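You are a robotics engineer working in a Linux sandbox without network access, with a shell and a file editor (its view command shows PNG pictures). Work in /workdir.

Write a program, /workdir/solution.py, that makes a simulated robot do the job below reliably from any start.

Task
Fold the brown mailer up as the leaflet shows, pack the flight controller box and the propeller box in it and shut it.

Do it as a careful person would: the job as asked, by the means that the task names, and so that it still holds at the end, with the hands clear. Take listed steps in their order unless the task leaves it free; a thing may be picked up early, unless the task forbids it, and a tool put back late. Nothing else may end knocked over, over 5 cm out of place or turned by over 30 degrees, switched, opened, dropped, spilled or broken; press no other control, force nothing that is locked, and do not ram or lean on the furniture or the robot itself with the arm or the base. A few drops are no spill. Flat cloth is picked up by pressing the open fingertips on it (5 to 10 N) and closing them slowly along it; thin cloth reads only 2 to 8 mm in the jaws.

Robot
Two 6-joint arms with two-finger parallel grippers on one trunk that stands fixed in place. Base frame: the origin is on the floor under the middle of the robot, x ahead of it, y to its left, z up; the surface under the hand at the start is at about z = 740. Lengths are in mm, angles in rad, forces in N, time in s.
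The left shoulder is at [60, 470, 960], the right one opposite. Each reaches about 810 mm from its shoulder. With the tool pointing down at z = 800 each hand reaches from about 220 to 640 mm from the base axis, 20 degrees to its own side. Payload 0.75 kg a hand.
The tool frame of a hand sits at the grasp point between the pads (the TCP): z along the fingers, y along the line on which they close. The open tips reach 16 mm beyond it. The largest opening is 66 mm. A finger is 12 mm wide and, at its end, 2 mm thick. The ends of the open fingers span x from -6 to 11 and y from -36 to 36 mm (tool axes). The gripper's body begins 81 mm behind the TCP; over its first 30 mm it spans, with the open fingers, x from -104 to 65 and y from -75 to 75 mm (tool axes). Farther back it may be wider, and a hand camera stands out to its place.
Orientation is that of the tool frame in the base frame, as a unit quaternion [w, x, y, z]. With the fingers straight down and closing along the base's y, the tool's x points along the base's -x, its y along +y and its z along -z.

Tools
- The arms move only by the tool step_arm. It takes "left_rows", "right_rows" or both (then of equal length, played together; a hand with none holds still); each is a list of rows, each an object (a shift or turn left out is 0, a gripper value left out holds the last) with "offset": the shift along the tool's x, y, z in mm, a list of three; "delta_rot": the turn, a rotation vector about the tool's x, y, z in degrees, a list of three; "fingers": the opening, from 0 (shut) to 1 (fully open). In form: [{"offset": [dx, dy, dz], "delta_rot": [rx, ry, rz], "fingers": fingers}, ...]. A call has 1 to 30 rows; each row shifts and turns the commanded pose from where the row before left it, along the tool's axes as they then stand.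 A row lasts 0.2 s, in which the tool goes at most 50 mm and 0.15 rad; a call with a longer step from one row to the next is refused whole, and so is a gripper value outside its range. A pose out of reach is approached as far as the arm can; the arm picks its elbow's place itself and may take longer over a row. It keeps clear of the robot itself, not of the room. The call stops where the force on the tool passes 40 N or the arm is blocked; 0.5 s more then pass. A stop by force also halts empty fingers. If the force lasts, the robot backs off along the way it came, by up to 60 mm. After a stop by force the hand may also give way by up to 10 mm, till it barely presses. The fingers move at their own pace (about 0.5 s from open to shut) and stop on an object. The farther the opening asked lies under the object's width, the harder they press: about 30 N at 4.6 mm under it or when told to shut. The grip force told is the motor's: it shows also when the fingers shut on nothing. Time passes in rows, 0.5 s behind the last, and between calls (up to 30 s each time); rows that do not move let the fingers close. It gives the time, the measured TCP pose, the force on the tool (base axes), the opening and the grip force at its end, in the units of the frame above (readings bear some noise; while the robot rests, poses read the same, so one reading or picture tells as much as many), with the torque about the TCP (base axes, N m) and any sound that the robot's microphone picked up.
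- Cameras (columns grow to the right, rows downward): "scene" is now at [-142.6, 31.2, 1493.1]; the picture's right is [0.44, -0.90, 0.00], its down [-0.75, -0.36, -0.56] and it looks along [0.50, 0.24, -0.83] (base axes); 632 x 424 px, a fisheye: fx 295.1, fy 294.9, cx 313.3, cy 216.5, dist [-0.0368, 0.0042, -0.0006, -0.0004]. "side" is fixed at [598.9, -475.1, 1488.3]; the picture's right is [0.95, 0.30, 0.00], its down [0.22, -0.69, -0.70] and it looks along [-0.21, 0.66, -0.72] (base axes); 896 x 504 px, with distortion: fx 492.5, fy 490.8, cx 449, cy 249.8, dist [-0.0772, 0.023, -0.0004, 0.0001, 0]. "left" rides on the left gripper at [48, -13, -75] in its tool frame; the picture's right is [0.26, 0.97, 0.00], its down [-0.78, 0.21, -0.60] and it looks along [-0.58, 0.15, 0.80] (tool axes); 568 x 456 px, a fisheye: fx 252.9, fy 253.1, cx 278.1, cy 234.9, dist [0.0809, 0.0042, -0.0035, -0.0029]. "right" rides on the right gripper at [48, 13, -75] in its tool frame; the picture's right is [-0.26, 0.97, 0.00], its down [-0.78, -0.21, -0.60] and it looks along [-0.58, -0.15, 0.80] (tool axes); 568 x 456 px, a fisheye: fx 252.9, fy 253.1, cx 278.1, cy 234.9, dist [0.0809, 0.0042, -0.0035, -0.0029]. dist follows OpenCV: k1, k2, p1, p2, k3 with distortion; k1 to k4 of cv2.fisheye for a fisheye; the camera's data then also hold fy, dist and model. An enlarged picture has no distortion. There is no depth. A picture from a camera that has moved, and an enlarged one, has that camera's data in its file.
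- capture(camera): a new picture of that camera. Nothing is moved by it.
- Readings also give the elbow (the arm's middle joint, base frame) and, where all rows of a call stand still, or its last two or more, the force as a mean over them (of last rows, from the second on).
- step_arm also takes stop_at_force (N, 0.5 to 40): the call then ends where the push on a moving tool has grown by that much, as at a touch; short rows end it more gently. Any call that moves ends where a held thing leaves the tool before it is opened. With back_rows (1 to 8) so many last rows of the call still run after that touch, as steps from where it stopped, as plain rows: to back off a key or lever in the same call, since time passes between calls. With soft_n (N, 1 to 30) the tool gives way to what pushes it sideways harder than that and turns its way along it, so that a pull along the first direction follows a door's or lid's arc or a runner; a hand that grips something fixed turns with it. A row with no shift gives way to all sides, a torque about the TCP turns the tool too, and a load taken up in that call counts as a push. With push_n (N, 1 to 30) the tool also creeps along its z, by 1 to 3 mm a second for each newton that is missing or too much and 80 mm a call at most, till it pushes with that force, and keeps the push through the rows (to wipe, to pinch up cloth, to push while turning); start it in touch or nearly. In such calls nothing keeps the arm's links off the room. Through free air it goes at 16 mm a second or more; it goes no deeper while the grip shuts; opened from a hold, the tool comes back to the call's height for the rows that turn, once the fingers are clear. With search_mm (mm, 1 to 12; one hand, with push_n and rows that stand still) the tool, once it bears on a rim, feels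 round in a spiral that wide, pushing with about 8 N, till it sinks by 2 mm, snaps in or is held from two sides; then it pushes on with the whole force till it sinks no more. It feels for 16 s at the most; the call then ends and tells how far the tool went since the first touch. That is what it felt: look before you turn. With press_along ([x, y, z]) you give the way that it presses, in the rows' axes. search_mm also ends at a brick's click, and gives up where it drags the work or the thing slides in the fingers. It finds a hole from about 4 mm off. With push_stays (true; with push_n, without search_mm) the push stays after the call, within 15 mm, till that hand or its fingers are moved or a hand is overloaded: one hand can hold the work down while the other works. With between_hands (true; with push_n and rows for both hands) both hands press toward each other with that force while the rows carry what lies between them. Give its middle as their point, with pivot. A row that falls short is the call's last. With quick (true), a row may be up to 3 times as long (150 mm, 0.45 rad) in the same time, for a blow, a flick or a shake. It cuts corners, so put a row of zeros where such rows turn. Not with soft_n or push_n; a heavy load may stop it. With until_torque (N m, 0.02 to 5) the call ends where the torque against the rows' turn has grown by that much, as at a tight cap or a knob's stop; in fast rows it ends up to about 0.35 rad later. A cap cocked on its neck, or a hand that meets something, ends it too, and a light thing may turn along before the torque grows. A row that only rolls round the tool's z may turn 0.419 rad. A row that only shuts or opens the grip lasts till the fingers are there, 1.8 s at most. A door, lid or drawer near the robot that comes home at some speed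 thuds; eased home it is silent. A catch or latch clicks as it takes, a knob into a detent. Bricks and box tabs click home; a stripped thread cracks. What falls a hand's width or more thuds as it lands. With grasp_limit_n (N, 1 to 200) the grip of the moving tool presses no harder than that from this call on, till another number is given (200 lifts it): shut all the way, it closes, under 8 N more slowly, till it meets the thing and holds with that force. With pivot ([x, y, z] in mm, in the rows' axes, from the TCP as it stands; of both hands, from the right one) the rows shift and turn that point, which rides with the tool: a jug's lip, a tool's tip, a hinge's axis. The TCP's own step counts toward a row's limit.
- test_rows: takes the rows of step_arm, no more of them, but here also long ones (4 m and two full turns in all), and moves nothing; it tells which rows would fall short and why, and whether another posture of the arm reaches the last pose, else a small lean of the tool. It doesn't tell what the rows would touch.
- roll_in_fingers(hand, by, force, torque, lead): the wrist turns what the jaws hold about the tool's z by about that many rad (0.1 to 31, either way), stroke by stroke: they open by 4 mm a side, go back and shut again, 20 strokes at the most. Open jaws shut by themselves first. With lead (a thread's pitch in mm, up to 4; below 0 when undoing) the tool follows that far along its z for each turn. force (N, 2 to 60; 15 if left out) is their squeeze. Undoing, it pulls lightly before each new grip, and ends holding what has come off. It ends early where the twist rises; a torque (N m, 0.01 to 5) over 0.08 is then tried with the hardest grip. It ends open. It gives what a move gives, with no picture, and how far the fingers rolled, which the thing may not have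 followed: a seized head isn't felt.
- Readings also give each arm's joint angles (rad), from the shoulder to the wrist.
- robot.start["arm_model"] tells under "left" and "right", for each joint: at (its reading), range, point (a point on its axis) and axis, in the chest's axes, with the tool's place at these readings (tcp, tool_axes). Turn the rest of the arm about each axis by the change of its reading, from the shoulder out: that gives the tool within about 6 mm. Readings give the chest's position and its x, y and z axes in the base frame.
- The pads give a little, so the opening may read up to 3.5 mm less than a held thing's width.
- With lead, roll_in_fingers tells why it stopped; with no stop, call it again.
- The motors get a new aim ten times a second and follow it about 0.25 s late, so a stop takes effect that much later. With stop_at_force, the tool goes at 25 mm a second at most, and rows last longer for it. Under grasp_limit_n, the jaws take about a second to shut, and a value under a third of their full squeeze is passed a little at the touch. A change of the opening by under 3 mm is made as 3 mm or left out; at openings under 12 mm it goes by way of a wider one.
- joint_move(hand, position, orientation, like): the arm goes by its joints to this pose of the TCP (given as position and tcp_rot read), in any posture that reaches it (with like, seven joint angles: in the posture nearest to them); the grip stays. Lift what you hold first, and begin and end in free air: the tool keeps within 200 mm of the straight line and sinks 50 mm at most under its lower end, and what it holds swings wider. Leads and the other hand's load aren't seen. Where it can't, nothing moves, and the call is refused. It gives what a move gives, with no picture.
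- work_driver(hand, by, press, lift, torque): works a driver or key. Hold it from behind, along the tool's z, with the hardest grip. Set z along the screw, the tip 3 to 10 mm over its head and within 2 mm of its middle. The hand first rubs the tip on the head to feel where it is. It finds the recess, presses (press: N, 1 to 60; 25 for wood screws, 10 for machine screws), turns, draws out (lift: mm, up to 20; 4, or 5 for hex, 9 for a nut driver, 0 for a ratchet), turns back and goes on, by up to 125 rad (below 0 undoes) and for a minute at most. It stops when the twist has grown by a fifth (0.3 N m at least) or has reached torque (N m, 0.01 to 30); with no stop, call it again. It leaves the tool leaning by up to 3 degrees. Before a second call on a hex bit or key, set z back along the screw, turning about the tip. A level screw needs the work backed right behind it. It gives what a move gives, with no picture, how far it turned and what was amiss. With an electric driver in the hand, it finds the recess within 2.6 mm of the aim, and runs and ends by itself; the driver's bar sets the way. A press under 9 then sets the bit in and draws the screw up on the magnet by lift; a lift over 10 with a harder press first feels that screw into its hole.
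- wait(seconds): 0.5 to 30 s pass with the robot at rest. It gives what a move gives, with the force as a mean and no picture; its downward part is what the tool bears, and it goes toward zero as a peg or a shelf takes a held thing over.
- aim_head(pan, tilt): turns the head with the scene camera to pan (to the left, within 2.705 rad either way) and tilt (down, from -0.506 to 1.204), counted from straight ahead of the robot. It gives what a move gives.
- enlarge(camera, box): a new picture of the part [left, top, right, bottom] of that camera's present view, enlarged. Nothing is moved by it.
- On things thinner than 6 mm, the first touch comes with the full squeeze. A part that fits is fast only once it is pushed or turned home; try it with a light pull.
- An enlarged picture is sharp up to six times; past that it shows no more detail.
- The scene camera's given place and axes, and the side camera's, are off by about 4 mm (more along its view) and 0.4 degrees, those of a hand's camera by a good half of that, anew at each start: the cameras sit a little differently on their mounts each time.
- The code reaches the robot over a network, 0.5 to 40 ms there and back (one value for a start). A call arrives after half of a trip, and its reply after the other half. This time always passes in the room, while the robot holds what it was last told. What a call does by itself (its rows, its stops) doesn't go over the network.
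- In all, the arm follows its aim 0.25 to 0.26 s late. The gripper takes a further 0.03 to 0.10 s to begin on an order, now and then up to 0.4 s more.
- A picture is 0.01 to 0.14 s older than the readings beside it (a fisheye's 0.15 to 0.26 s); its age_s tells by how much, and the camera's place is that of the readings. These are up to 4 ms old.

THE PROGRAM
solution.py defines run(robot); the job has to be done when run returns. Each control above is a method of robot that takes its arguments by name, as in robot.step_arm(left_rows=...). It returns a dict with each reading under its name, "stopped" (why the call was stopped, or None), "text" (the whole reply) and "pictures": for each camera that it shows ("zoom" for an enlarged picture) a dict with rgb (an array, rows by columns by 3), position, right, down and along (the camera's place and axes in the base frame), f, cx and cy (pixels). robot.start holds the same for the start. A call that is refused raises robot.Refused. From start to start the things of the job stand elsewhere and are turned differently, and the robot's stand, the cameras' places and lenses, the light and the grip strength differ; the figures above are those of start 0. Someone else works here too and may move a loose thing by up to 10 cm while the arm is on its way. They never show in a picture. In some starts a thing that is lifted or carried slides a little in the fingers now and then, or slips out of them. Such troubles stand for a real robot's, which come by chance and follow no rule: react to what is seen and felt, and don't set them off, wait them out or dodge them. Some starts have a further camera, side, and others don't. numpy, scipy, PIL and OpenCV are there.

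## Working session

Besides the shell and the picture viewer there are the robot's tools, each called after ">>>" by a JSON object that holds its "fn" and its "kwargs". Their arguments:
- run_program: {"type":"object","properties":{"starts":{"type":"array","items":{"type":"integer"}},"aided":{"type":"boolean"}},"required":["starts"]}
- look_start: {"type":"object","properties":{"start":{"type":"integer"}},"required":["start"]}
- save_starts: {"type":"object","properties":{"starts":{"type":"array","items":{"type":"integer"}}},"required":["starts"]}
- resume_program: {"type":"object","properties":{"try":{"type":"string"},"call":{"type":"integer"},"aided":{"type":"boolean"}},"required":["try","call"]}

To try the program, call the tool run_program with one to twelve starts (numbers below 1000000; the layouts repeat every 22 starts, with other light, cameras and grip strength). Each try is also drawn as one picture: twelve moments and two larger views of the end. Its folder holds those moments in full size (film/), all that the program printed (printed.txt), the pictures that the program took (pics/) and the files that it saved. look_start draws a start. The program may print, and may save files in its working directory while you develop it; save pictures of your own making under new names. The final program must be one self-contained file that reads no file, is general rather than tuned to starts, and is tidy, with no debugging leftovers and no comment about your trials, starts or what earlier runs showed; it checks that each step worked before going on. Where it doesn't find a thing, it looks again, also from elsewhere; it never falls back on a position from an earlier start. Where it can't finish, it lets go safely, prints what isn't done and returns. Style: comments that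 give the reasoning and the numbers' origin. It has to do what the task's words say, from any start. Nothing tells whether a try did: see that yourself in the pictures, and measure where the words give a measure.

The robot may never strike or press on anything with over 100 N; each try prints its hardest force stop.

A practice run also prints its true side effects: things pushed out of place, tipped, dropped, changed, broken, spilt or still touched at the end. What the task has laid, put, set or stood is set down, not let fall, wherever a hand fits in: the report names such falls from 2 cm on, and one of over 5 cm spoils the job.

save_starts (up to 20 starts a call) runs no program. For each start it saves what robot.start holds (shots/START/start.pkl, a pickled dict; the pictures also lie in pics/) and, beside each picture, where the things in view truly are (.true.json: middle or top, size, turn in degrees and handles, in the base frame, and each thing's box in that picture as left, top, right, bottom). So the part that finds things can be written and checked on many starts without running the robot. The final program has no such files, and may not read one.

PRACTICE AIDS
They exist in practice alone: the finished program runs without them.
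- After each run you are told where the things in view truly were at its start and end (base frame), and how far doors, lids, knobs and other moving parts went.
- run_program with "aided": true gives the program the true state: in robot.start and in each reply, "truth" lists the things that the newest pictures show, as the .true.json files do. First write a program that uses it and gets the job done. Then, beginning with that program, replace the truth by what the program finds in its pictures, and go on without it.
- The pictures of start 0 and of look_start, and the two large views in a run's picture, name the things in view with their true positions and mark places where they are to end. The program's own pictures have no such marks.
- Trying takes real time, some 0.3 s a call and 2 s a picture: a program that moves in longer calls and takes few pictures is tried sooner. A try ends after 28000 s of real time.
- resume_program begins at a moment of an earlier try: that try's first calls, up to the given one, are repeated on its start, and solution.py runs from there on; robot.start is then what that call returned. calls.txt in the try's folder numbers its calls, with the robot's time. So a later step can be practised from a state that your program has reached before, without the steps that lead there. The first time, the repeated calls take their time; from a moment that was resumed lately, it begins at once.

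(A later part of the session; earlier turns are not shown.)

```bash
cd /workdir && cat src/f_fold.py
```

```text
PRYING = (0, 11, -90)                       # the lean keeps the inner finger off the card
CREASE_MOMENT = 0.95                        # N mm per mm of length that a crease takes while it is folded
SPATULA = (0, 60, -90)                      # low enough for the lower finger to slip under a pried panel

# The left hand folds the front and the back wall, in stances that go by the wall's angle. The right one holds
# the blank: its stance, its opening, its way in and the spot where it presses. One fingertip keeps the blank
# from turning only if it stands roughly in line with the push.
Wall = namedtuple("Wall", "name end stances holding span way_in spot")
# The lid goes on from the back wall, so there the hand turns along and keeps it between its fingers.
BACK = Wall("back", 1, {0: SPATULA, 25: (3, 71, -68), 60: (9, 77, -28), 100: (33, 63, 28), 130: (55, 49, 50), 165: (60, 47, 51)},
            (-72, 39, 42), 0, [(170, -20, 80), (50, -15, 45)], (20, -20))
FRONT = Wall("front", -1, {0: SPATULA, 30: (-12, 64, -125), 60: (-22, 58, -158), 125: (-25, 56, -160), 160: (-26, 51, -161)},
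             (-86, 20, 94), 56, [(170, 5, 100), (45, 5, 90)], (38, 34))


class Folder(Worker):
    """The folding steps. A crease springs back by four tenths of the angle that it was bent to, so
    walls and ears are folded nearly flat for a few seconds and then stand square by themselves."""

    def __init__(self, hands, eyes):
        super().__init__(hands, eyes)
        self.pried = Counter()

    def pry(self, arm, crease, reach, degrees):
        """Raise a flat panel, which ends `reach` mm beyond its crease. No finger gets under
        it, so the outer fingertip stands on the table, pushes against the panel's edge and takes it along by
        friction. Too light a foot climbs the edge, too heavy a one sticks to the table: attempts differ."""
        down, push = ((3, 7), (5, 9), (2, 6), (7, 11))[self.pried[arm, reach] % 4]
        self.pried[arm, reach] += 1

        def pose(radius, angle, force, lift=0.0):
            return self.at(arm, crease + radius * (X * cos(angle) + Z * sin(angle)) + lift * Z, PRYING, 50, force, -1)

        self.go(arm, [pose(reach + 8, 0, 0 * Z, 40), pose(reach + 8, 0, 0 * Z, 11)], 16, free=True)
        self.go(arm, [pose(reach + 8, 0, -4 * Z)], 4)
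        crease = vec(crease[0], crease[1], self.tip(arm, -1)[2])
        self.go(arm, [pose(reach + 8, 0, -down * Z - 2 * X), pose(reach, 0, -down * Z - push * X)], 3)
        trace("edge", crease[2], self.tip(arm, -1) - reach * X - crease)
        radius = self.tip(arm, -1)[0] - crease[0]
        self.go(arm, [pose(radius, a, Z - np.interp(degrees - a, (-6, 12), (0, 5)) * (X * cos(a) + Z * sin(a)))
                      for a in (0, 3, *np.linspace(8, degrees, 8))], 7)
        self.go(arm, [pose(reach + 22, a, 0 * Z) for a in (degrees - 5, 25)], 16, free=True)

    def behind(self, wall, angle, x, radius, load=0):
        """The left hand's lower finger behind the wall. Past 134 degrees the ears' roots bear on the base."""
        along, inward = vec(0, wall.end * cos(angle), sin(angle)), vec(0, -wall.end * sin(angle), cos(angle))
        place = vec(x, wall.end * WALL_Y, 0) + radius * along + np.interp(angle, (0, 45), (2, -2)) * inward
        gap = OPEN if wall is BACK else np.interp(angle, (100, 130), (OPEN, 30))
        force = CREASE_MOMENT * 180 / radius * inward - np.interp(angle, (125, 158), (0, 13)) * Z
        return self.at(self.left, place, blend(angle, wall.stances), gap, load * force, finger=-1)

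    def swing(self, wall, start, stop, x, radius, loads):
        count = int(abs(stop - start) / 9) + 2
        self.go(self.left, [self.behind(wall, angle, x, radius, load) for angle, load
                            in zip(np.linspace(start, stop, count), np.linspace(*loads, count))], 12)

    def hold_blank(self, wall, spot):
        """The right hand comes in, or steps over from where it holds, and presses on this spot."""
        arm, (azimuth, lean, spin) = self.right, wall.holding
        stance = azimuth, lean - arm.crowding(self.at(arm, (*spot, 0), wall.holding)) / 2.8, spin    # 2.8 mm a degree
        if arm.force.any():
            self.go(arm, [self.at(arm, (*place, 16), stance, wall.span) for place in (self.tip(arm)[:2], spot)], 16, free=True)
        else:
            self.come(arm, stance, wall.span, *wall.way_in, (*spot, 13))
        self.hold(arm, *spot, stance, wall.span, newtons=18 if wall is BACK else 22)

    def leave_blank(self, wall):
        self.leave(self.left)
        self.leave(self.right, (*self.tip(self.right)[:2], 13), *wall.way_in[::-1])

    def pry_handle(self, handle, crease, reach):
        """A finger would wedge under the wall itself. So a small panel on it is pried up as a handle."""
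        self.come(self.left, PRYING, 50)
        for _ in range(5):
            if self.mailer.angles[handle] <= 10:
                self.pry(self.left, crease, reach, 50)
                self.go(self.left, [self.at(self.left, (180, crease[1], 40), PRYING, 50, finger=-1)], 20, free=True)
                self.eyes.look({handle: 15})
        if self.mailer.angles[handle] <= 10:
            raise Snag(f"the {handle} does not come off the table")

    def slip_under(self, *places):
        poses = [self.at(self.left, place, SPATULA, OPEN, finger=-1) for place in places]
        self.go(self.left, poses[:1], 20, free=True)
        self.go(self.left, poses[1:], 8)

    def lift_back_wall(self):
        """Lift the lid by its wing until it is upright, after which the back wall stays ajar."""
        self.hold_blank(BACK, (70, 145))
        self.pry_handle("left wing", vec(WING_X, 176, 0), WING_END - WING_X)
        self.hold_blank(BACK, vec(*BACK.spot) + (0, 14 + self.short))
        self.slip_under((160, 180, 14), (145, 180, 5), (108, 180, 5), (92, 180, 7), (74, 180, 13))
        check("in")
        self.swing(BACK, 8, 96, 74, 123, (1, 1))
        check("96")
        self.swing(BACK, 85, 40, 78, 123, (0.5, 0))
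        self.go(self.left, [self.behind(BACK, 36, 175, 123)], 16, free=True)
        self.leave_blank(BACK)

    def lift_front_wall(self):
        """Lift the front wall by its ear and get the finger behind it. Returns the finger's angle there."""
        self.hold_blank(FRONT, (38, 2))
        self.pry_handle("left front ear", vec(EAR_X, -76, 0), EAR_END - EAR_X)
        self.slip_under((160, -100, 14), (150, -100, 5), (125, -104, 5), (100, -107, 6), (76, -108, 7))
        self.swing(FRONT, 10, 80, 79, 53, (1, 1))
        check("75")
        self.swing(FRONT, 70, 20, 82, 53, (0.5, 0))
        # The pried ear would dig into the card beside the base like a pawl, so it is bent back flat.
        self.go(self.left, [self.behind(FRONT, *spot) for spot in ((15, 170, 53), (80, 170, 42), (80, 130, 42))], 16, free=True)
        self.go(self.left, [self.behind(FRONT, angle, 130, 38, -0.4) for angle in (60, 45, 30, 15, 6, 6)], 8)
        self.go(self.left, [self.behind(FRONT, *spot) for spot in ((35, 140, 40), (35, 170, 45), (8, 170, 53))], 16, free=True)
        self.go(self.left, [self.behind(FRONT, 8, 110, 53), self.behind(FRONT, 12, 66, 53)], 10, free=True)
        self.hold_blank(FRONT, FRONT.spot)
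        return 12

    def fold_wall(self, wall, radius):
        """Fold the wall over, with the finger this far from its crease, and hold it while the crease settles."""
        # A wall that is folded a second time has its ear bent back, and the finger has to pass behind that.
        ajar = min(self.mailer.angles[wall.name] - 12, 43 if wall is BACK else 58)
        if ajar < 10:
            ajar = self.lift_front_wall()
        else:
            self.hold_blank(wall, wall.spot)
            self.come(self.left, blend(ajar, wall.stances), OPEN)
            self.go(self.left, [self.behind(wall, ajar, x, radius) for x in (185, 66)], 16, free=True)
        check("behind")
        self.swing(wall, ajar + 8, 110, 66, radius, (0.6, 1))
        check("110")
        self.swing(wall, 115, 158, 66, radius, (1, 1))
        self.hands.wait(20 if wall is BACK else 10)
        check("158")
        self.swing(wall, 150, 75, 66, radius, (0.7, 0))
        self.go(self.left, [self.behind(wall, 70, 190, radius)])
        self.leave_blank(wall)

    def raise_walls(self):
        self.persist("lifting the back wall", self.lift_back_wall, {"back": 42, "lid": 2, "left wing": 20},
                     lambda angles: angles["back"] > 22)
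        D.stage("lift")
        self.ahead = min(22, self.right.crowding(self.at(self.right, (*BACK.spot, 0), BACK.holding, frame=HOME)))
        trace("ahead", self.ahead)
        # The lid's weight pulls the back wall outward. Under 85 degrees its ears would keep the side walls from locking.
        for radius in (57, 59, 61):
            if 22 < self.mailer.angles["back"] < 85:
                self.attempt("raising the back wall", lambda: self.fold_wall(BACK, radius), {"back": 88, "lid": -20, "left wing": 20})
        if self.mailer.angles["back"] < 75:
            raise Trouble("the back wall does not stay up")
        self.ahead = 0.0
        D.stage("back")
        self.persist("raising the front wall", lambda: self.fold_wall(FRONT, 53),
                     {"front": 88, "left front ear": -12, "right front ear": -20}, lambda angles: angles["front"] > 82)

    def fold_ear(self, arm, wall):
        """Shut fingers come in low from the side and take the ear round until it nearly meets its wall."""
        end = 1 if wall == "back" else -1
        stances = {"back": {20: (8, 56, -22), 95: (-3, 51, -19), 170: (-20, 55, -33)},
                   "front": {-45: (3, 56, -35), 20: (-8, 56, -35), 95: (0, 51, -25), 170: (21, 55, -19)}}[wall]
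        height = 22                         # low down, where the wall gives least
        root = vec(EAR_X, end * (WALL_Y + height / np.tan(np.radians(max(60, self.mailer.angles[wall])))), height)

        def pose(angle, radius=42, load=0, lift=0):
            along, inward = vec(cos(angle), -end * sin(angle), 0), vec(-sin(angle), -end * cos(angle), 0)
            place = root + radius * along + np.interp(angle, (90, 150), (-4, 0)) * inward + lift * Z
            return self.at(arm, place, blend(angle, stances), 0, load * CREASE_MOMENT * 58 / radius * inward)

        start = -60 if wall == "back" else -45      # folding the wall over has bent its ears back by up to 45 and 25 degrees
        self.go(arm, [pose(10, 72, lift=20), pose(-25, 72, lift=14), pose(start, 66, lift=8), pose(start, lift=6)], 20, free=True)
        self.go(arm, [pose(angle, load=1) for angle in np.linspace(start + 15, 170, 21)], 10)
        self.hands.wait(1)
        self.go(arm, [pose(angle) for angle in (150, 130, 110, 90, 70)] + [pose(40, 60), pose(25, 72, lift=20)], 14)

    def fold_ears_on(self, arm):
        holder, beside = self.hands.other(arm), ON_SIDE_PANEL
        self.come(holder, beside, 0, (180, 0, 35), (140, 0, 13))
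        self.hold(holder, 140, 0, beside, newtons=20)
        self.come(arm, (8, 56, -22), 0, (190, 50, 50))
        for wall in ("back", "front"):
            if self.mailer.angles[f"{arm.name} {wall} ear"] < 78:
                self.fold_ear(arm, wall)
        self.leave(arm)
        if arm is self.left:
            self.stand_walls(arm)
        self.leave(holder, (143, 0, 15), (180, 0, 35))

    def fold_ears(self):
        for arm in (self.right, self.left):
            ears = {f"{arm.name} {wall} ear": 92 for wall in ("back", "front")}
            self.persist(f"folding the {arm.name} ears in", lambda: self.fold_ears_on(arm),
                         {"front": 86, "back": 86} | ears, lambda angles: all(angles[ear] >= 78 for ear in ears))
        for _ in range(2):
            if min(self.mailer.angles["front"], self.mailer.angles["back"]) < 82:
                self.attempt("standing the walls up", lambda: self.fold_ears_on(self.left), {"front": 86, "back": 86})

    def stand_walls(self, arm):
        """A worked crease stays anywhere within 17 degrees, and folding the ears has pushed the walls to
        the outer end of that range. There the ears would stand in the way of the side walls' tops."""
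        stance, lid = (18, 56, -20), self.mailer.angles["lid"]

        def behind_lid(back, x=76):
            place = vec(x, WALL_Y + 3, 0) + HEIGHT * vec(0, cos(back), sin(back)) + 50 * vec(0, cos(back + lid), sin(back + lid))
            return self.at(arm, place, stance)

        self.come(arm, stance, 0)
        self.go(arm, [behind_lid(58, 170), behind_lid(58)], 20, free=True)
        self.go(arm, [behind_lid(back) for back in (70, 82, 92, 92)], 10)
        check("stand")
        self.go(arm, [behind_lid(78), behind_lid(70, 170)], 10)
        self.leave(arm)
        self.come(arm, PRYING, 0, (110, -92, 90))
        self.go(arm, [self.at(arm, (60, y, z), PRYING) for y, z in ((-92, 80), (-92, 48), (-59, 48), (-59, 48), (-72, 48), (-75, 90))], 10)
        self.leave(arm, (150, -60, 110))

    def flatten_top(self, arm):
        """A rolled wall has sprung open, because its top was not folded far enough for the tabs to go home.
        The outer finger stands it up, and the pad of the inner one presses the ridge down. The top is under
        7 mm wide, so that takes some 25 N."""
        def under(x, z):
            return self.at(arm, (x, 0, z), SPATULA, OPEN, finger=-1)

        def over(z, gap, push=0):
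            return self.at(arm, (80, 0, z), (0, 65, -90), gap, -push * vec(0.15, 0, 1), finger=1)

        self.go(arm, [under(235, 100), under(175, 32)], 20, free=True)
        self.go(arm, [under(120, 31), under(104, 36), under(94, 44), over(77, 32), over(77, 32)], 9)
        check("up")
        # The ridge moves inward as it sinks. The jaws open meanwhile, or the wall would jam between them.
        self.go(arm, [over(67, 32, 4), over(65, 36, 12), over(63, 40, 20), over(61, 44, 27)], 3)
        self.hands.wait(5)
        check("ridge")
        self.go(arm, [over(64, 36, 8), over(68, 32), over(77, 32)], 5)
        check("off")

    def roll_side(self, arm):
        """Raise the outer wall, roll the inner one over the ears and pinch the two together."""
        holder, holding = self.hands.other(arm), (0, 8, 55)
        stances = {65: (8, 50, -90), 110: (8, 45, -90), 150: (3, 35, -90), 180: (-25, 21, -90), 210: (-66, 21, -89),
                   240: (-82, 22, -88), 270: ASTRIDE_WALL}
        clicks = self.hands.clicks
        self.come(holder, holding, 0, (170, -15, 100), (40, -15, 90), (40, -10, 13))
        self.hold(holder, 40, -10, holding, newtons=17)

        def pose(angle, finger, radius=42, load=1):
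            """A fingertip behind the inner wall, which has turned by this angle in all."""
            outer, stance = np.clip(angle - 35, 0, 90), blend(angle, stances)
            place = vec(SIDE_X, 0, CARD / 2)
            for length, toward in ((HEIGHT, outer), (INNER_X - TOP_X, (outer + angle) / 2), (radius, angle), (2, angle - 90)):
                place += length * vec(cos(toward), 0, sin(toward))
            lever = radius + np.interp(angle, (190, 220), (INNER_X - TOP_X, 0))
            force = load * (1.2 if outer < 90 else CREASE_MOMENT * 108 / lever) * vec(-sin(angle), 0, cos(angle))
            behind_wall = (place[0] - SIDE_X - np.interp(angle, (170, 200), (16, 3))) / attitude(*stance)[0, 1]
            return self.at(arm, place, stance, OPEN if angle < 130 else min(OPEN, behind_wall), force, finger)

        def bent():
            return self.mailer.angles[arm.name + " inner"] + self.mailer.angles[arm.name + " top"]

        # The wall's top has two creases, and the first to give goes on giving. A finger that starts close to
        # them and slides away from them loads the outer one more, which has to be folded first.
        radii = {70: (28,), 115: (16,), 190: (24,), 232: (51,), 265: (35,)}
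        self.come(arm, PRYING, 50)
        if self.mailer.angles[arm.name + " outer"] < 18:
            for _ in range(5):
                self.pry(arm, vec((TOP_X + INNER_X) / 2, 0, 0), INNER_END - (TOP_X + INNER_X) / 2, 62)
                self.go(arm, [self.at(arm, (265, 0, 45), PRYING, 50, finger=-1)], 20, free=True)
                self.eyes.look({arm.name + " inner": 15})
                if bent() > 8:
                    break
            # The outer finger slips under the pried wall and lifts the whole side. It comes down only
            # just beyond the wall's edge, since other things lie close by.
            self.go(arm, [pose(22, -1, 84, 0), pose(14, -1, 76, 0)], 20, free=True)
            self.go(arm, [pose(8, -1, 70, 0), pose(8, -1, 52, 0)] + [pose(angle, -1) for angle in range(16, 127, 10)], 9)
            check("126")
            self.go(arm, [pose(angle, -1, 42, 0) for angle in (105, 85, 65, 48)] + [pose(40, -1, 95, 0)], 16)
        if bent() > 70:
            self.flatten_top(arm)
            self.go(arm, [self.at(arm, (95, 0, 44), (-8, 40, -90), 40, finger=-1)], 9)
            self.go(arm, [pose(angle, 1, radius) for angle, radius in ((220, 33), (226, 42), (232, 51))], 5)
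        else:
            # Now the inner finger rolls it, while the outer one keeps the outer wall from springing back.
            self.go(arm, [self.at(arm, (x, 0, z), stances[65], OPEN, finger=1) for x, z in ((235, 130), (235, 80), (200, 78))], 20, free=True)
            self.go(arm, [pose(angle, 1, *blend(angle, radii)) for angle in range(70, 191, 10)], 9)
            check("190")
            self.go(arm, [pose(angle, 1, *blend(angle, radii)) for angle in range(197, 233, 7)], 5)
        check("232")
        self.go(arm, [pose(angle, 1, *blend(angle, radii)) for angle in range(235, 266, 5)], 3)
        check("265")

        def pinch(height, gap, push=0):
            return self.at(arm, (EAR_X, 0, height), stances[270], gap, -push * Z)

        for grip in (9, 14, 20):            # the pads slide down the wall and take its inner half along
            self.hands.move({arm: [pinch(33, 0)] * 5}, grasp_limit_n=30)
            self.hands.move({arm: [pinch(33, 0), pinch(28, 0, 1.3 * grip), pinch(16, 0, 1.3 * grip + 2)]}, 3, grasp_limit_n=grip)
            check("down")
            self.hands.move({arm: [pinch(20, 0), pinch(20, 24), pinch(20, 24)]}, grasp_limit_n=30)
            if self.hands.clicks >= clicks + 2:
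                break
            self.go(arm, [pinch(33, 18)], 8)
        self.leave(arm, (EAR_X, -10, 90), (150, -20, 110))
        self.leave(holder, (40, -10, 15), (40, -15, 90), (170, -15, 100))
        if self.hands.clicks == clicks:
            raise Snag("the tabs did not click")
        self.locked.append(arm)
        self.eyes.fix({f"{arm.name} {part}": angle for part, angle in
                       (("top", 81), ("inner", 99), ("front ear", 90), ("back ear", 90))})
        return {arm.name + " outer": 90}

    def roll_sides(self):
        for arm in self.arms:
            outer, top, inner = (f"{arm.name} {part}" for part in ("outer", "top", "inner"))
            self.persist(f"locking the {arm.name} side wall", lambda: self.roll_side(arm),
                         {outer: 45, inner: 50, top: 40}, lambda angles: arm in self.locked and angles[outer] > 80)
            self.eyes.fix({outer: 90, "front": 89.5, "back": 89.5})
            D.stage("roll_" + arm.name)
```

```bash
cd /workdir && cat src/f_pack.py && cat src/z_run.py && cat dev/b.sh && cat dev/final.sh
```

```text
GRIP_HEIGHT = 6.0                           # fingertips above a box's underside
LOW, HIGH = 38, 88                          # fingertips while a box passes over the table, and over the tray's wall
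PACKING_LEAN = 14                           # toward the front, which keeps the hand's camera off the lid
# The hand as blocks (corner, opposite corner) in tool axes from the fingertips: rail, motor and two cameras.
BULK = np.array([[(-24, -76, -115), (14, 76, -90)], [(-42, -30, -230), (30, 30, -115)],
                 [(-118, -21, -156), (-40, 21, -112)], [(36, -27, -112), (65, 27, -85)]], float)
TRUNK_X = 200                               # the robot keeps a low hand at least this far ahead of its middle


class Packer(Folder):
    """Moves the two boxes: out of the blank's way at first, and into the tray later."""

    def __init__(self, hands, eyes):
        super().__init__(hands, eyes)
        # Parked (x, y, heading), a box is clear of the blank at HOME and of the hands that fold it. The
        # berths in the tray leave room for a finger between the boxes and for the wings beside them.
        self.boxes = {self.right: Box("flight controller box", 68, 52, 2, (567, -125, 0), (28, 2)),
                      self.left: Box("propeller box", 92, 40, 1, (400, 505, 56), (33, 3))}

    def in_tray(self, place):
        return self.mailer.angles["left outer"] > 45 and np.all(np.abs(self.mailer.local(place)[:2]) < (SIDE_X, WALL_Y))

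    def holds(self, arm):
        """The pads give, so the opening reads a little less than the box's width."""
        return abs(self.hands.gap(arm) - self.boxes[arm].size[1] + 1) < 3.5 and self.hands.grip(arm) > 4

    def glance(self, arm, place, reach):
        """Look for this hand's box near a place with the hand's own camera."""
        self.hands.wait(0.6)
        view = self.eyes.hand_view(arm)
        keep(view.picture["rgb"])
        return self.boxes[arm].find(view, place, (reach, reach))

    def seek(self, arm):
        """Find this hand's box: with the head camera on its half of the table, else with the hand's."""
        box, middle = self.boxes[arm], HOME.origin + vec(70, -220 * arm.side, 0)
        self.go_away(*self.arms)
        if box.find(self.eyes.head_view(middle, 340), middle, (220, 310)):
            return
        for place, below in (((170, -40, 190), (20, 0, 0)), ((250, 100, 150), (250, 130, 0)), ((380, 0, 150), (380, 20, 0))):
            self.go(arm, [self.at(arm, place, (-60, PACKING_LEAN, 120), OPEN, frame=HOME)], free=True)
            if self.glance(arm, self.at(arm, below, (0, 0, 0), frame=HOME).place, 170):
                return self.go_away(arm)
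        raise Trouble(f"the {box.name} is not seen")

    def room_for(self, arm, place, axes, gap, way=Z):
        """Whether the hand can come down this way on a place without touching the card or the robot."""
        card = np.vstack([RIMS[name][0] @ rotation.T + shift for name, (rotation, shift) in self.mailer.panel_frames().items()])
        card = card[card[:, 2] > TABLE + 8]
        fingers = [[(-7 - d / 2.7, -gap / 2 - 3 - d / 2.4, -d), (6 + d / 3.7, gap / 2 + 3 + d / 2.4, 10 - d)] for d in range(10, 70, 10)]
        blocks = np.vstack([BULK + np.array([[-4], [4]]), fingers])
        for height in range(0, 120, 10):
            seen = ((card - place - height * way) @ axes)[:, None]
            touching = np.all((seen > blocks[:, 0]) & (seen < blocks[:, 1]), axis=2).any()
            if touching or not arm.reaches(Pose(place + height * way, axes), 0.05):
                return False
        return place[0] + np.minimum(BULK[:, 0] * axes[0], BULK[:, 1] * axes[0]).sum(axis=1).min() > TRUNK_X - 15

    def rake(self, arm, goal=None):
        """Draw a box that is too close to the card or too far off into the open. Two fingertips press on
        its top, and the hand leans as far as it has to, to its own side or toward the shoulder."""
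        box, gap = self.boxes[arm], 24
        parking = vec(*box.parking[:2], TABLE)
        start, end = box.place + box.size[2] * Z, parking + 25 * unit((arm.shoulder - parking) * (X + Y)) + box.size[2] * Z
        end = end if goal is None else goal
        for lean in () if self.in_tray(box.place) else (25, 36, 47):
            for azimuth in -arm.side * vec(120, 90, 145, 60):
                axes = attitude(azimuth, lean, azimuth)
                if all(self.room_for(arm, place, axes, gap, -axes[:, 2]) for place in np.linspace(start, end, 4)):
                    trace("rake", start, lean, azimuth)
                    self.go(arm, [Pose(start - back * axes[:, 2] + 5 * Z, axes, gap) for back in (110, 8)], 24, free=True)
                    self.go(arm, [Pose(start, axes, gap, -7 * Z), Pose(end, axes, gap, 3 * unit(end - start) - 7 * Z)], 8)
                    check("raked")
                    return self.go(arm, [Pose(end + height * Z, axes, gap) for height in (2, 90)], 16, free=True)
        raise Snag(f"there is no room to grasp the {box.name}")

    def pick(self, arm, leans):
        """Take the box by its long sides. The hand leans along it, so that the pads lie flat. Returns the lean."""
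        box = self.boxes[arm]
        inside = self.in_tray(box.place)
        gap = box.size[1] + 12 if inside else OPEN

        def pose(height, gap=gap):
            return Pose(vec(*box.place[:2], TABLE + CARD * inside + height), attitude(end + 180, lean, end), gap)

        for _ in range(4):                  # until the box lies still under the hand
            ways = [(lean, end) for lean in leans for end in box.heading + vec(0, 180)
                    if self.room_for(arm, box.place + GRIP_HEIGHT * Z, attitude(end + 180, lean, end), gap)]
            if not ways:
                self.rake(arm)
                self.seek(arm)
                continue
            lean, end = max(ways, key=lambda way: (way[0] == ways[0][0], cos(way[1] - box.parking[2])))
            place = box.place
            if inside:
                self.come(arm, (-90, PACKING_LEAN, 90), gap, (170, -15, 115))
            self.go(arm, [pose(115), pose(80)], free=True)
            if not self.glance(arm, place, 40):
                self.draw_back()
                self.seek(arm)
            elif np.linalg.norm(box.place - place) < 12 and abs(sin(box.heading - end)) < 0.2:
                end += wrap(2 * (box.heading - end)) / 2
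                break
        else:
            raise Snag(f"the {box.name} is not where it was seen")
        self.go(arm, [pose(80), pose(28)], 16, free=True)
        self.hands.move({arm: [pose(GRIP_HEIGHT)]}, 7)
        trace("pick", self.hands.where(arm)[0] - box.place, lean, end)
        if self.hands.where(arm)[0][2] > pose(GRIP_HEIGHT + 7).place[2]:
            raise Snag(f"a finger has come down on top of the {box.name}")
        self.hands.move({arm: [pose(GRIP_HEIGHT, 0)] * 6}, grasp_limit_n=20)
        self.carry(arm, [pose(HIGH if inside else LOW, 0)], 10)
        return lean

    def carry(self, arm, path, step):
        if self.holds(arm):
            self.hands.move({arm: path}, step, trim=[arm], again=0)
        trace("carry", self.hands.gap(arm), self.hands.grip(arm))
        if not self.holds(arm):
            raise Snag(f"the {self.boxes[arm].name} is not in the fingers")

    def set_down(self, arm, place, axes):
        """Lower the box until it bears on this place, let go of it and lift the hand."""
        gap = self.boxes[arm].size[1] + 8
        self.carry(arm, [Pose(place + (GRIP_HEIGHT + 18) * Z, axes, 0)], 10)
        self.go(arm, [Pose(place + GRIP_HEIGHT * Z, axes, 0, -2 * Z)], 4)
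        trace("down", self.hands.where(arm)[0] - place, self.hands.gap(arm))
        if self.hands.where(arm)[0][2] > place[2] + GRIP_HEIGHT + 12:
            raise Snag(f"the {self.boxes[arm].name} does not go down")
        self.hands.move({arm: [Pose(place + GRIP_HEIGHT * Z, axes, gap)] * 4}, grasp_limit_n=200)
        self.go(arm, [Pose(place + height * Z, axes, gap) for height in (30, 85)], 10, free=True)

    def take_to_parking(self, arm, lean):
        x, y, heading = self.boxes[arm].parking
        card = np.vstack(list(self.mailer.corners().values()))
        spots = [vec(x, y - arm.side * out, TABLE) for out in range(0, 30, 5)]
        place = next((spot for spot in spots if np.linalg.norm(card - spot, axis=1).min() > 50), spots[-1])
        axes = attitude(heading + 180, abs(lean), heading + 180 * (lean < 0))
        if self.tip(arm)[2] > LOW + 20:
            self.carry(arm, [self.at(arm, spot, self.stance_now(arm)) for spot in ((170, -10, HIGH), (235, 0, LOW))], 16)
        if self.mailer.angles["back"] > 20 and self.tip(arm)[0] < 230:      # round the standing lid's wing
            self.carry(arm, [self.at(arm, (240, self.tip(arm)[1], LOW), self.stance_now(arm))], 16)
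        self.carry(arm, [Pose(place + LOW * Z, axes, 0)], 20)
        self.set_down(arm, place, axes)

    def parked(self, arm):
        box = self.boxes[arm]
        return np.linalg.norm(box.place[:2] - box.parking[:2]) < 30 and abs(sin(box.heading - box.parking[2])) < 0.3

    def stowed(self, arm):
        """Whether the box lies in the tray where it is clear of the wing and the flap."""
        box, turned = self.boxes[arm], self.boxes[arm].heading - self.mailer.heading - 90
        x, y, _ = self.mailer.local(box.place) * vec(arm.side, 1, 1)
        return abs(x - box.berth[0]) < 12 and abs(sin(turned)) < 0.22 and -52 < y - box.size[0] / 2 < 59 - box.size[0]

    def take_to_tray(self, arm):
        box, stance = self.boxes[arm], (-90, PACKING_LEAN, 90)
        x, y = box.berth
        if self.tip(arm)[2] < LOW + 20:
            self.carry(arm, [self.at(arm, place, stance) for place in (
                (240, max(60, self.tip(arm)[1] - 80), LOW), (222, 30, LOW), (170, -10, LOW + 10), (155, -10, HIGH))], 20)
        self.carry(arm, [self.at(arm, place, stance) for place in ((x, -8, HIGH), (x, y, HIGH))], 20)
        # The box may have slid along between the fingers, and the long one has only 7 mm to spare at each end.
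        self.hands.wait(0.6)
        middle = self.hands.where(arm)[0] - GRIP_HEIGHT * Z
        share, place, _ = box.match(self.eyes.hand_view(arm), middle, vec(16, 16), 1, self.mailer.heading + vec(-90, 90))
        trace("in hand", share, self.mailer.axes.T @ (place - middle))
        y -= (place - middle) @ self.mailer.axes[:, 1] * (share > 0.5)
        berth = self.at(arm, (x, y, CARD), stance)
        self.carry(arm, [self.at(arm, (x, y, HIGH), stance)], 10)
        self.set_down(arm, berth.place, berth.axes)
        seen = self.glance(arm, berth.place, 30)
        trace("in tray", self.mailer.local(box.place), box.heading - self.mailer.heading)
        self.leave(arm, (x, -10, 95), (170, -15, 100))
        return seen and self.stowed(arm)

    def move_box(self, arm, into_tray=False):
        """Bring this hand's box to its parking place, or by way of that into the tray."""
        box, lean = self.boxes[arm], PACKING_LEAN
        for attempt in range(7):
            trace("--", box.name, into_tray, attempt)
            self.seek(arm)
            if self.parked(arm) and not into_tray:
                return
            try:
                self.look()
                if into_tray:
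                    self.align()
                straight = into_tray and (self.parked(arm) or self.in_tray(box.place) and attempt % 2)
                lean = self.pick(arm, (PACKING_LEAN,) if straight else (PACKING_LEAN, -14, 25, -25, 35))
                if not straight:
                    self.take_to_parking(arm, lean)
                elif self.take_to_tray(arm):
                    return
            except Snag as snag:
                print(f"moving the {box.name}: {snag}")
                trace("SNAG", snag)
                check("snag")
                self.put_back(arm, lean)
                self.draw_back()
        raise Trouble(f"the {box.name} could not be moved")

    def put_back(self, arm, lean):
        """A box that is still in the fingers after a snag is set down at its parking place."""
        for _ in range(3):
            if self.holds(arm):
                here, axes = self.hands.where(arm)
                try:
                    self.carry(arm, [Pose(vec(*here[:2], TABLE + (HIGH if self.tip(arm)[0] < 150 else LOW)), axes, 0)], 10)
                    self.take_to_parking(arm, lean)
                except Snag as snag:
                    print(f"putting the {self.boxes[arm].name} back: {snag}")

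    def make_room(self):
        """The flight controller box lies where the blank has to go, the other where the left hand has to."""
        self.move_box(self.right)
        self.look()
        self.align()
        for arm in self.arms:
            self.move_box(arm)

    def pack_both(self):
        for arm in self.boxes:
            self.move_box(arm, into_tray=True)


def run(robot):
    hands = Hands(robot)
    worker = Closer(hands, Eyes(hands))
    steps = {
        "find the mailer": worker.survey,
        "slide it into reach": worker.make_room,
        "raise the back and the front wall": worker.raise_walls,
        "fold the ears in": worker.fold_ears,
        "lock the side walls": worker.roll_sides,
        "pack the two boxes": worker.pack_both,
        "fold the flap and the wings": worker.fold_lid_parts,
        "shut the lid": worker.shut,
    }
    for done, step in enumerate(steps.values()):
        try:
            step()
        except (Trouble, robot.Refused) as trouble:
            print(f"Stopped, because {trouble}. Not done: {'; '.join(list(steps)[done:])}.")
            break
    else:
        print("The mailer is folded, packed and shut.")
    try:
        worker.draw_back()
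    except Snag as snag:
        print(f"The hands are not all the way back: {snag}")
#!/bin/bash
# dev build: b.sh 'body of run'
cd /workdir; (cat src/[a-y]_*.py dev/h.py; echo; cat ${2:-/dev/null}; echo "WORKER = [c for c in list(globals().values()) if isinstance(c, type) and issubclass(c, Worker)][-1]"; echo "def run(robot):"; echo "    $1") > solution.py; python3 -m py_compile solution.py && date
#!/bin/bash
# final build: no dev hooks
cd /workdir; (cat src/_head.txt src/[a-z]_*.py) | grep -vE '^\s*(trace\(|check\(|keep\(|D\.)' > solution.py; python3 -m py_compile solution.py && grep -nE 'trace\(|check\(|keep\(|\bD\.' solution.py; wc -l solution.py; date
```

```bash
cd /workdir && cat src/e_work.py && cat dev/lib2.py | head -150
```

```text
# ---------------------------------------------------------------------------------------------
# Working on the mailer. Places are given in its frame and written for the right hand; the left
# hand mirrors them. A stance is (azimuth, lean, spin) as in attitude().
# ---------------------------------------------------------------------------------------------
# Both hands reach all of the blank here, and it stays on the table and clear of the battery packs.
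HOME = Mailer(372, 84, -90)
TRAY_HOME = Mailer(373, 68, -90)            # the tray is narrower, and the right hand has to reach into it
AWAY = (400, -50, 240), (-30, 10, -90)      # where a hand waits, out of the head camera's view
LOOKOUT = (200, -20, 200), (0, 25, -90)      # from here a hand's camera sees all of the mailer
BESIDE = (235, 0, 120)                      # here a hand can turn any way without touching the standing lid
# Poses from which the hand cameras see the blank with all joints of the wrist turned differently.
SURVEY = (((150, 0, 120), (-30, 5, 0)), ((110, -10, 65), (-20, 35, 85)), ((130, 60, 90), (10, 30, 40)),
          ((120, 20, 75), (-70, 25, -90)), ((110, 40, 70), (15, 48, -100)), ((110, 90, 80), (-35, 25, -150)))
ON_SIDE_PANEL, ASTRIDE_WALL = (0, 20, -90), (-86, 22, -85)      # stances that clear the standing walls and lid
# Places on the blank, well inside a panel, where a fingertip can press.
PRESS_SPOTS = np.array([(side * x, y, 0.0) for side in (-1, 1) for x, y in (
    (125, -25), (125, 0), (125, 25), (192, 0), (60, 0), (0, -85), (60, -88), (0, 88), (60, 88), (0, 170), (50, 170))])


class Worker:
    def __init__(self, hands, eyes):
        self.hands, self.eyes = hands, eyes
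        self.left, self.right = self.arms = hands.left, hands.right
        self.short = 0.0                    # how far short of HOME the flat blank has to stay
        self.ahead = 0.0                    # how far beyond HOME the present step needs the mailer
        self.locked = []                    # the arms on whose side the wall has clicked home

    @property
    def mailer(self):
        return self.eyes.mailer

    def at(self, arm, place, stance, gap=0.0, force=(0, 0, 0), finger=0, frame=None):
        """A waypoint. With finger = +1 or -1, place is that of the fingertip on that side of the tool's
        y axis, not of the middle between the two."""
        mirror = vec(arm.side, 1, 1)
        axes = attitude(*stance) if isinstance(stance, tuple) else stance
        place = np.array(place, float) - finger * axes[:, 1] * gap / 2
        axes = mirror[:, None] * axes * vec(1, arm.side, 1)
        return (frame or self.mailer).pose(place * mirror, axes, gap, np.array(force, float) * mirror)

    def tip(self, arm, finger=0):
        """Where the hand, or one fingertip, truly is, in the terms of at()."""
        place, axes = self.hands.where(arm)
        mirror = vec(arm.side, 1, 1)
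        return self.mailer.local(place + finger * arm.side * axes[:, 1] * self.hands.gap(arm) / 2) * mirror

    def go(self, arm, path, step=32.0, free=False):
        return self.hands.move({arm: path}, step, trim=[arm] if free else [])

    def stance_now(self, arm):
        """The tool axes that the hand was last told, in the terms of at()."""
        return vec(arm.side, 1, 1)[:, None] * (self.mailer.axes.T @ arm.true_pose(arm.q)[1]) * vec(1, arm.side, 1)

    def leave(self, arm, *places):
        """Draw the hand back by way of these places to its own side, without turning it."""
        axes, gap = self.stance_now(arm), self.hands.gap(arm)
        self.go(arm, [self.at(arm, place, axes, gap) for place in (*places, BESIDE)], 24, free=True)

    def come(self, arm, stance, gap, *places):
        """Turn the hand while it is beside the mailer, then bring it in by way of these places."""
        self.go(arm, [self.at(arm, place, stance, gap) for place in (BESIDE, *places)], 28, free=True)

    def go_away(self, *arms):
        self.hands.move({arm: [self.at(arm, *AWAY, OPEN, frame=HOME)] for arm in arms}, trim=arms)

    def draw_back(self):
        """After a snag the hands let go of the card, back out along their fingers and go aside."""
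        for arm in sorted(self.arms, key=lambda arm: -arm.force[2]) if self.mailer else ():     # a holding hand goes last
            (place, axes), gap = self.hands.where(arm), min(OPEN, self.hands.gap(arm) + 8)
            if self.tip(arm)[0] > 300:
                continue
            way = [Pose(place - back * axes[:, 2] + 0.2 * back * Z, axes, gap) for back in (0, 10, 40, 70, 95)]
            for _ in range(3):
                try:
                    self.go(arm, [pose for pose in way if arm.reaches(pose)] or way, 10)
                    self.go(arm, [Pose(*self.hands.where(arm))], free=True)
                    self.go(arm, [self.at(arm, (*BESIDE[:2], max(BESIDE[2], self.tip(arm)[2])), AWAY[1], gap)], 20, free=True)
                    break
                except Snag:
                    way = way[2:] or way
        self.go_away(*self.arms)

    def view_from(self, arm):
        self.go(arm, [self.at(arm, *LOOKOUT, OPEN, frame=HOME)], free=True)
        self.hands.wait(0.6)
        return self.eyes.hand_view(arm)

    def look(self, expected=None):
        """Look at the mailer with the head camera, and if need be again with the hands away or from a hand."""
        for elsewhere in (None, None, self.right, self.left):
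            try:
                return self.eyes.look(expected, elsewhere and self.view_from(elsewhere))
            except Snag:
                self.go_away(*self.arms)
        raise Trouble("the mailer is no longer seen")

    def attempt(self, what, step, expected):
        """Take a step and look at the creases that it works on."""
        trace("--", what)
        self.align()
        try:
            expected = step() or expected
        except Snag as snag:
            print(f"{what}: {snag}")
            trace("SNAG", snag)
            check("snag")
            self.draw_back()
        self.look(expected)

    def persist(self, what, step, expected, done, tries=5):
        """Take a step again until it is seen to be done."""
        for _ in range(tries):
            if not done(self.mailer.angles):
                self.attempt(what, step, expected)
        if not done(self.mailer.angles):
            raise Trouble(f"{what} did not work in {tries} tries")

    def survey(self):
        """Find the blank, if need be with a hand's camera, and calibrate both arms on it."""
        for elsewhere in (None, None, self.right, self.left):
            self.go_away(*self.arms)
            if not self.eyes.find_blank(elsewhere and self.view_from(elsewhere)):
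                continue
            views = [self.eyes.head_view(self.mailer.origin + self.mailer.axes @ vec(0, 70, 0), 250)]
            for place, stance in SURVEY:
                self.hands.move({arm: [self.at(arm, place, stance, OPEN, frame=HOME)] for arm in self.arms},
                                trim=self.arms)
                self.hands.wait(0.6)        # the arm settles, and a picture is up to 0.26 s old
                views += [self.eyes.hand_view(arm) for arm in self.arms]
            if self.eyes.calibrate(views):
                return
        raise Trouble("the flat mailer was not found")

    def align(self):
        """Bring the mailer home. The blank slides to within a few mm; the tray is dragged less exactly."""
        near, square = (15, 7) if self.locked else (9, 3)
        home = TRAY_HOME if len(self.locked) == 2 else HOME
        for _ in range(9):
            start, angles = self.mailer, self.mailer.angles
            flat = angles["back"] < 20
            shift = home.origin + (-self.short if flat else self.ahead) * X - start.origin
            swing = wrap(home.heading - start.heading)
            trace("align", shift, swing)
            if np.linalg.norm(shift) < near and abs(swing) < square:
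                return
            if angles["flap"] > 20 or not self.locked and max(angles["left outer"], angles["right outer"]) > 10:
                return                      # there is nothing to take it by
            part = shift * 90 / max(90, np.linalg.norm(shift)), np.clip(swing, -30, 30)
            try:
                if self.locked:
                    self.drag(self.locked[0], *part)
                else:
                    self.slide(*part)
            except Snag as snag:
                print(f"moving the mailer: {snag}")
                trace("SNAG", snag)
                self.draw_back()
            self.go_away(*self.arms)
            self.look()
            stuck = (start.origin + shift - self.mailer.origin)[0] > 6
            if flat and stuck and np.linalg.norm(shift) < 40 and abs(swing) < 10:   # the flap has met the leaflet's stand
                self.short = min(30, HOME.origin[0] - self.mailer.origin[0])
        if np.linalg.norm(shift) > 30 or abs(swing) > 10:
            raise Trouble("the mailer does not slide into reach")

    def slide(self, shift, swing):
        """Rubber grips card better than card grips the table, so the blank follows two fingertips that press
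        on it far apart. Once a wall stands they press on the side panels."""
        start, left, right = self.mailer, self.left, self.right
        flat = start.angles["back"] < 20

        def carried(spot, share):
            return start.origin + share * shift + spot @ about(Z, start.heading + share * swing).T

        def footing(arm):
            """A spot to press on, and the tool's axes, that are within easy reach all the way."""
            wish = vec(385, 105 - 140 * arm.side, TABLE)
            nearest = sorted(PRESS_SPOTS, key=lambda spot: np.linalg.norm(carried(spot, 0.5) - wish))
            for spot in nearest[:3] if flat else [145 * arm.side * X]:
                for lean in (28, 18, 8) if flat else (20, 35, 48):
                    axes = attitude(-120 * arm.side, lean, 180) if flat else self.at(arm, Z, (0, lean, -90)).axes
                    if all(arm.reaches(Pose(carried(spot, share) + height * Z, axes), 0.1)
                           for share in (0, 0.5, 1) for height in (0, 80)):
                        return spot, axes
            raise Snag(f"the {arm.name} hand finds nothing to press on")

        footings = {arm: footing(arm) for arm in self.arms}

        def poses(share, height, lead=dict.fromkeys(self.arms, 0), rows=1):
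            return {arm: [Pose(carried(spot, share) + height * Z + lead[arm], axes, 0)] * rows
                    for arm, (spot, axes) in footings.items()}

        def behind(share):
            return {arm: (path[0].place - self.hands.where(arm)[0]) * (X + Y) for arm, path in poses(share, 0).items()}

        if not flat:
            self.hands.move({arm: [self.at(arm, BESIDE, ON_SIDE_PANEL)] for arm in self.arms}, trim=self.arms)
        self.hands.move(poses(0, 60))
        self.hands.move(poses(0, 10), 16, trim=self.arms)
        self.hands.move(poses(0, 10, rows=7), push_n=6)
        landed, lead = behind(0), dict.fromkeys(self.arms, 0)
        self.hands.move(poses(0.5, 10), 4, push_n=6)
        # The soft arms trail by up to 25 mm. They are led on until they have made that up, but for what
        # would only stretch the card, and are eased before they lift.
        for _ in range(4):
            self.hands.move(poses(1, 10, lead, rows=2), 4, push_n=6)
            lag = {arm: now - landed[arm] for arm, now in behind(1).items()}
            across = unit(carried(footings[left][0], 1) - carried(footings[right][0], 1))
            lag = {arm: lag[arm] + arm.side * across * (across @ (lag[left] - lag[right])) / 2 for arm in lag}
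            trace("lag", lag[left], lag[right])
            lead = {arm: np.clip(lead[arm] + lag[arm], -35, 35) for arm in lag}
            in_reach = all(arm.reaches(path[0], 0.03) for arm, path in poses(1, 10, lead).items())
            if max(map(np.linalg.norm, lag.values())) < 2.5 or not in_reach:
                break
        self.hands.move(poses(1, 10), 8, push_n=6)
        self.hands.move(poses(1, 80), 12, trim=self.arms)
        self.eyes.mailer = Mailer(*(start.origin + shift)[:2], start.heading + swing, start.angles)

    def drag(self, arm, shift, swing):
        """Take the mailer by a locked side wall and draw it over the table."""
        start, grip, stance = self.mailer, (EAR_X, -10, 42), (-90, 22, -90)
        self.come(arm, stance, 40, (150, -10, 100), (EAR_X, -10, 90))
        self.go(arm, [self.at(arm, grip, stance, 40)], 10)
        self.hands.move({arm: [self.at(arm, grip, stance)] * 6}, grasp_limit_n=30)
        self.eyes.mailer = Mailer(*(start.origin + shift)[:2], start.heading + swing, start.angles)
        self.go(arm, [self.at(arm, grip, stance)], 5)
        self.go(arm, [self.at(arm, grip, stance, 40)] * 4)
        self.leave(arm, (EAR_X, -10, 90), (150, -10, 100))

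    def hold(self, arm, x, y, stance, gap=0, newtons=18, level=CARD):
        """Press the card down with the fingertips, which hover 10 mm over the spot."""
        self.go(arm, [self.at(arm, (x, y, level + 1), stance, gap, (0, 0, -8))], 5)
        touch = self.tip(arm)
        trace("hold", touch)
        if abs(touch[2] - level - 1) > 5:
            raise Snag("the holding hand did not come down on the card")
        self.go(arm, [self.at(arm, touch, stance, gap, -newtons * Z)])
LAG=A([4.5,13,9,5,3,5])/1000
SAG=A([0,7,-4,0,4.5,0])/1000
class Bot2(Bot):
    """with friction feed-forward; s.want is the wanted pose, s.cmd the commanded one"""
    def __init__(s,robot,watch=600):
        Bot.__init__(s,robot,watch=watch)
        s.rec=[];s.want=dict(s.cmd);s.q={h:joints(s.last,h) for h in HANDS};s.play={h:np.zeros(6) for h in HANDS}
    def sync(s,h):
        s.cmd[h]=s.want[h]=s.meas(h);s.q[h]=joints(s.last,h);s.play[h]*=0
    def go(s,left=None,right=None,speed=30,wspeed=7,quiet=False,ff=1,free=(),**kw):
        paths={h:w for h,w in zip(HANDS,(left,right)) if w}
        rows={h:[] for h in paths}
        for k in range(max(len(w) for w in paths.values())):
            seg={};n=1
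            for h,w in paths.items():
                wp=w[min(k,len(w)-1)];P,R=s.W(wp[0],wp[1]);P0,R0=s.want[h]
                rv=Rot.from_matrix(R0.T@R).as_rotvec()
                n=max(n,np.ceil(np.linalg.norm(P-P0)/speed-1e-6),np.ceil(np.degrees(np.linalg.norm(rv))/wspeed-1e-6))
                seg[h]=(P0,R0,P,rv,wp[2] if len(wp)>2 else None);s.want[h]=(P,R)
            n=int(n)
            for h,(P0,R0,P,rv,f) in seg.items():
                for i in range(1,n+1):
                    Rn=R0@Rot.from_rotvec(rv*i/n).as_matrix();Pn=P0+(P-P0)*i/n
                    q=ik(h,Pn,Rn,s.q[h])
                    if not reach_ok(q,0.02): raise RuntimeError(f'{h} out of reach {s.L(Pn)} {q}')
                    s.play[h]=np.clip(s.play[h]+(q-s.q[h])/0.002,-1,1);s.q[h]=q
                    d=fk(h,q,True)[2]@(ff*LAG*s.play[h]-SAG)
                    Pn=Pn+d[:3];Rn=Rot.from_rotvec(d[3:]).as_matrix()@Rn
                    Pk,Rk=s.cmd[h]
                    row={'offset':(Rk.T@(Pn-16*Rn[:,2]-Pk+16*Rk[:,2])).tolist(),'delta_rot':np.degrees(Rot.from_matrix(Rk.T@Rn).as_rotvec()).tolist()}
                    if f is not None: row['fingers']=float(f)
                    rows[h].append(row);s.cmd[h]=(Pn,Rn)
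        n=len(next(iter(rows.values())))
        for i in range(0,n,30):
            s.last=s.r.step_arm(**{h+'_rows':rows[h][i:i+30] for h in rows},**kw)
            extra=[l for l in s.last['text'].split('\n') if not l.startswith(('time_s','left_','right_','stops so far','stopped in','chest','head pan','left joints','right joints'))]
            if s.last['stopped'] or extra: print('   !!',s.last['stopped'],extra)
            if s.last['stopped'] and 'commanded pose is now the measured' in s.last['stopped']:
                for h in paths: s.sync(h)
                break
        s.rec.append(dict(cmd=dict(s.cmd),r={k:v for k,v in s.last.items() if k not in ('truth','text','pictures')},moved=list(paths)));pickle.dump(s.rec,open('rec.pkl','wb'))
        if not quiet:
            for h in paths: s.show(h)
        for h in free: s.trim(h)
        return s.last
    def trim(s,h):
        """in free air the hand is where it is wanted but for the unknown offset of the command: take that offset up"""
        P,R=s.meas(h);P0,R0=s.want[h];Q=R@R0.T
        s.cmd[h]=(P+Q@(s.cmd[h][0]-P0),Q@s.cmd[h][1]);s.want[h]=(P,R);s.q[h]=ik(h,P,R,s.q[h])
    def show(s,h):
        P,R=s.meas(h);C,RC=s.want[h]
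        print(f"  t{s.last['time_s']:.0f} {h[0]} at",s.L(P),'err',s.M[1].T@(P-C),'F',s.M[1].T@A(s.last[h+'_contact_force']),'gap',s.last[h+'_finger_gap'])
    def jump(s,h,p,R):
        Bot.jump(s,h,p,R);s.want[h]=s.cmd[h];s.q[h]=joints(s.last,h);s.play[h]*=0
    def fix(s,h,tag=''):
        """true minus read fingertip place, from the hand camera's view of the flat blank"""
        pic=s.cap(h);res=fit_flat(pic,s.M)
        if res is None: print('fix none');return np.zeros(3)
        (t,R),e,n=res;Q=s.M[1]@R.T;Pm,Rm=s.meas(h);d=s.M[1].T@(Q@(Pm-t)+s.M[0]-Pm)
        print('  fix',tag,h[0],d,np.degrees(s.M[1].T@Rot.from_matrix(Q).as_rotvec()),f'e{e:.2f} n{n} age',pic['age_s']);return d
```

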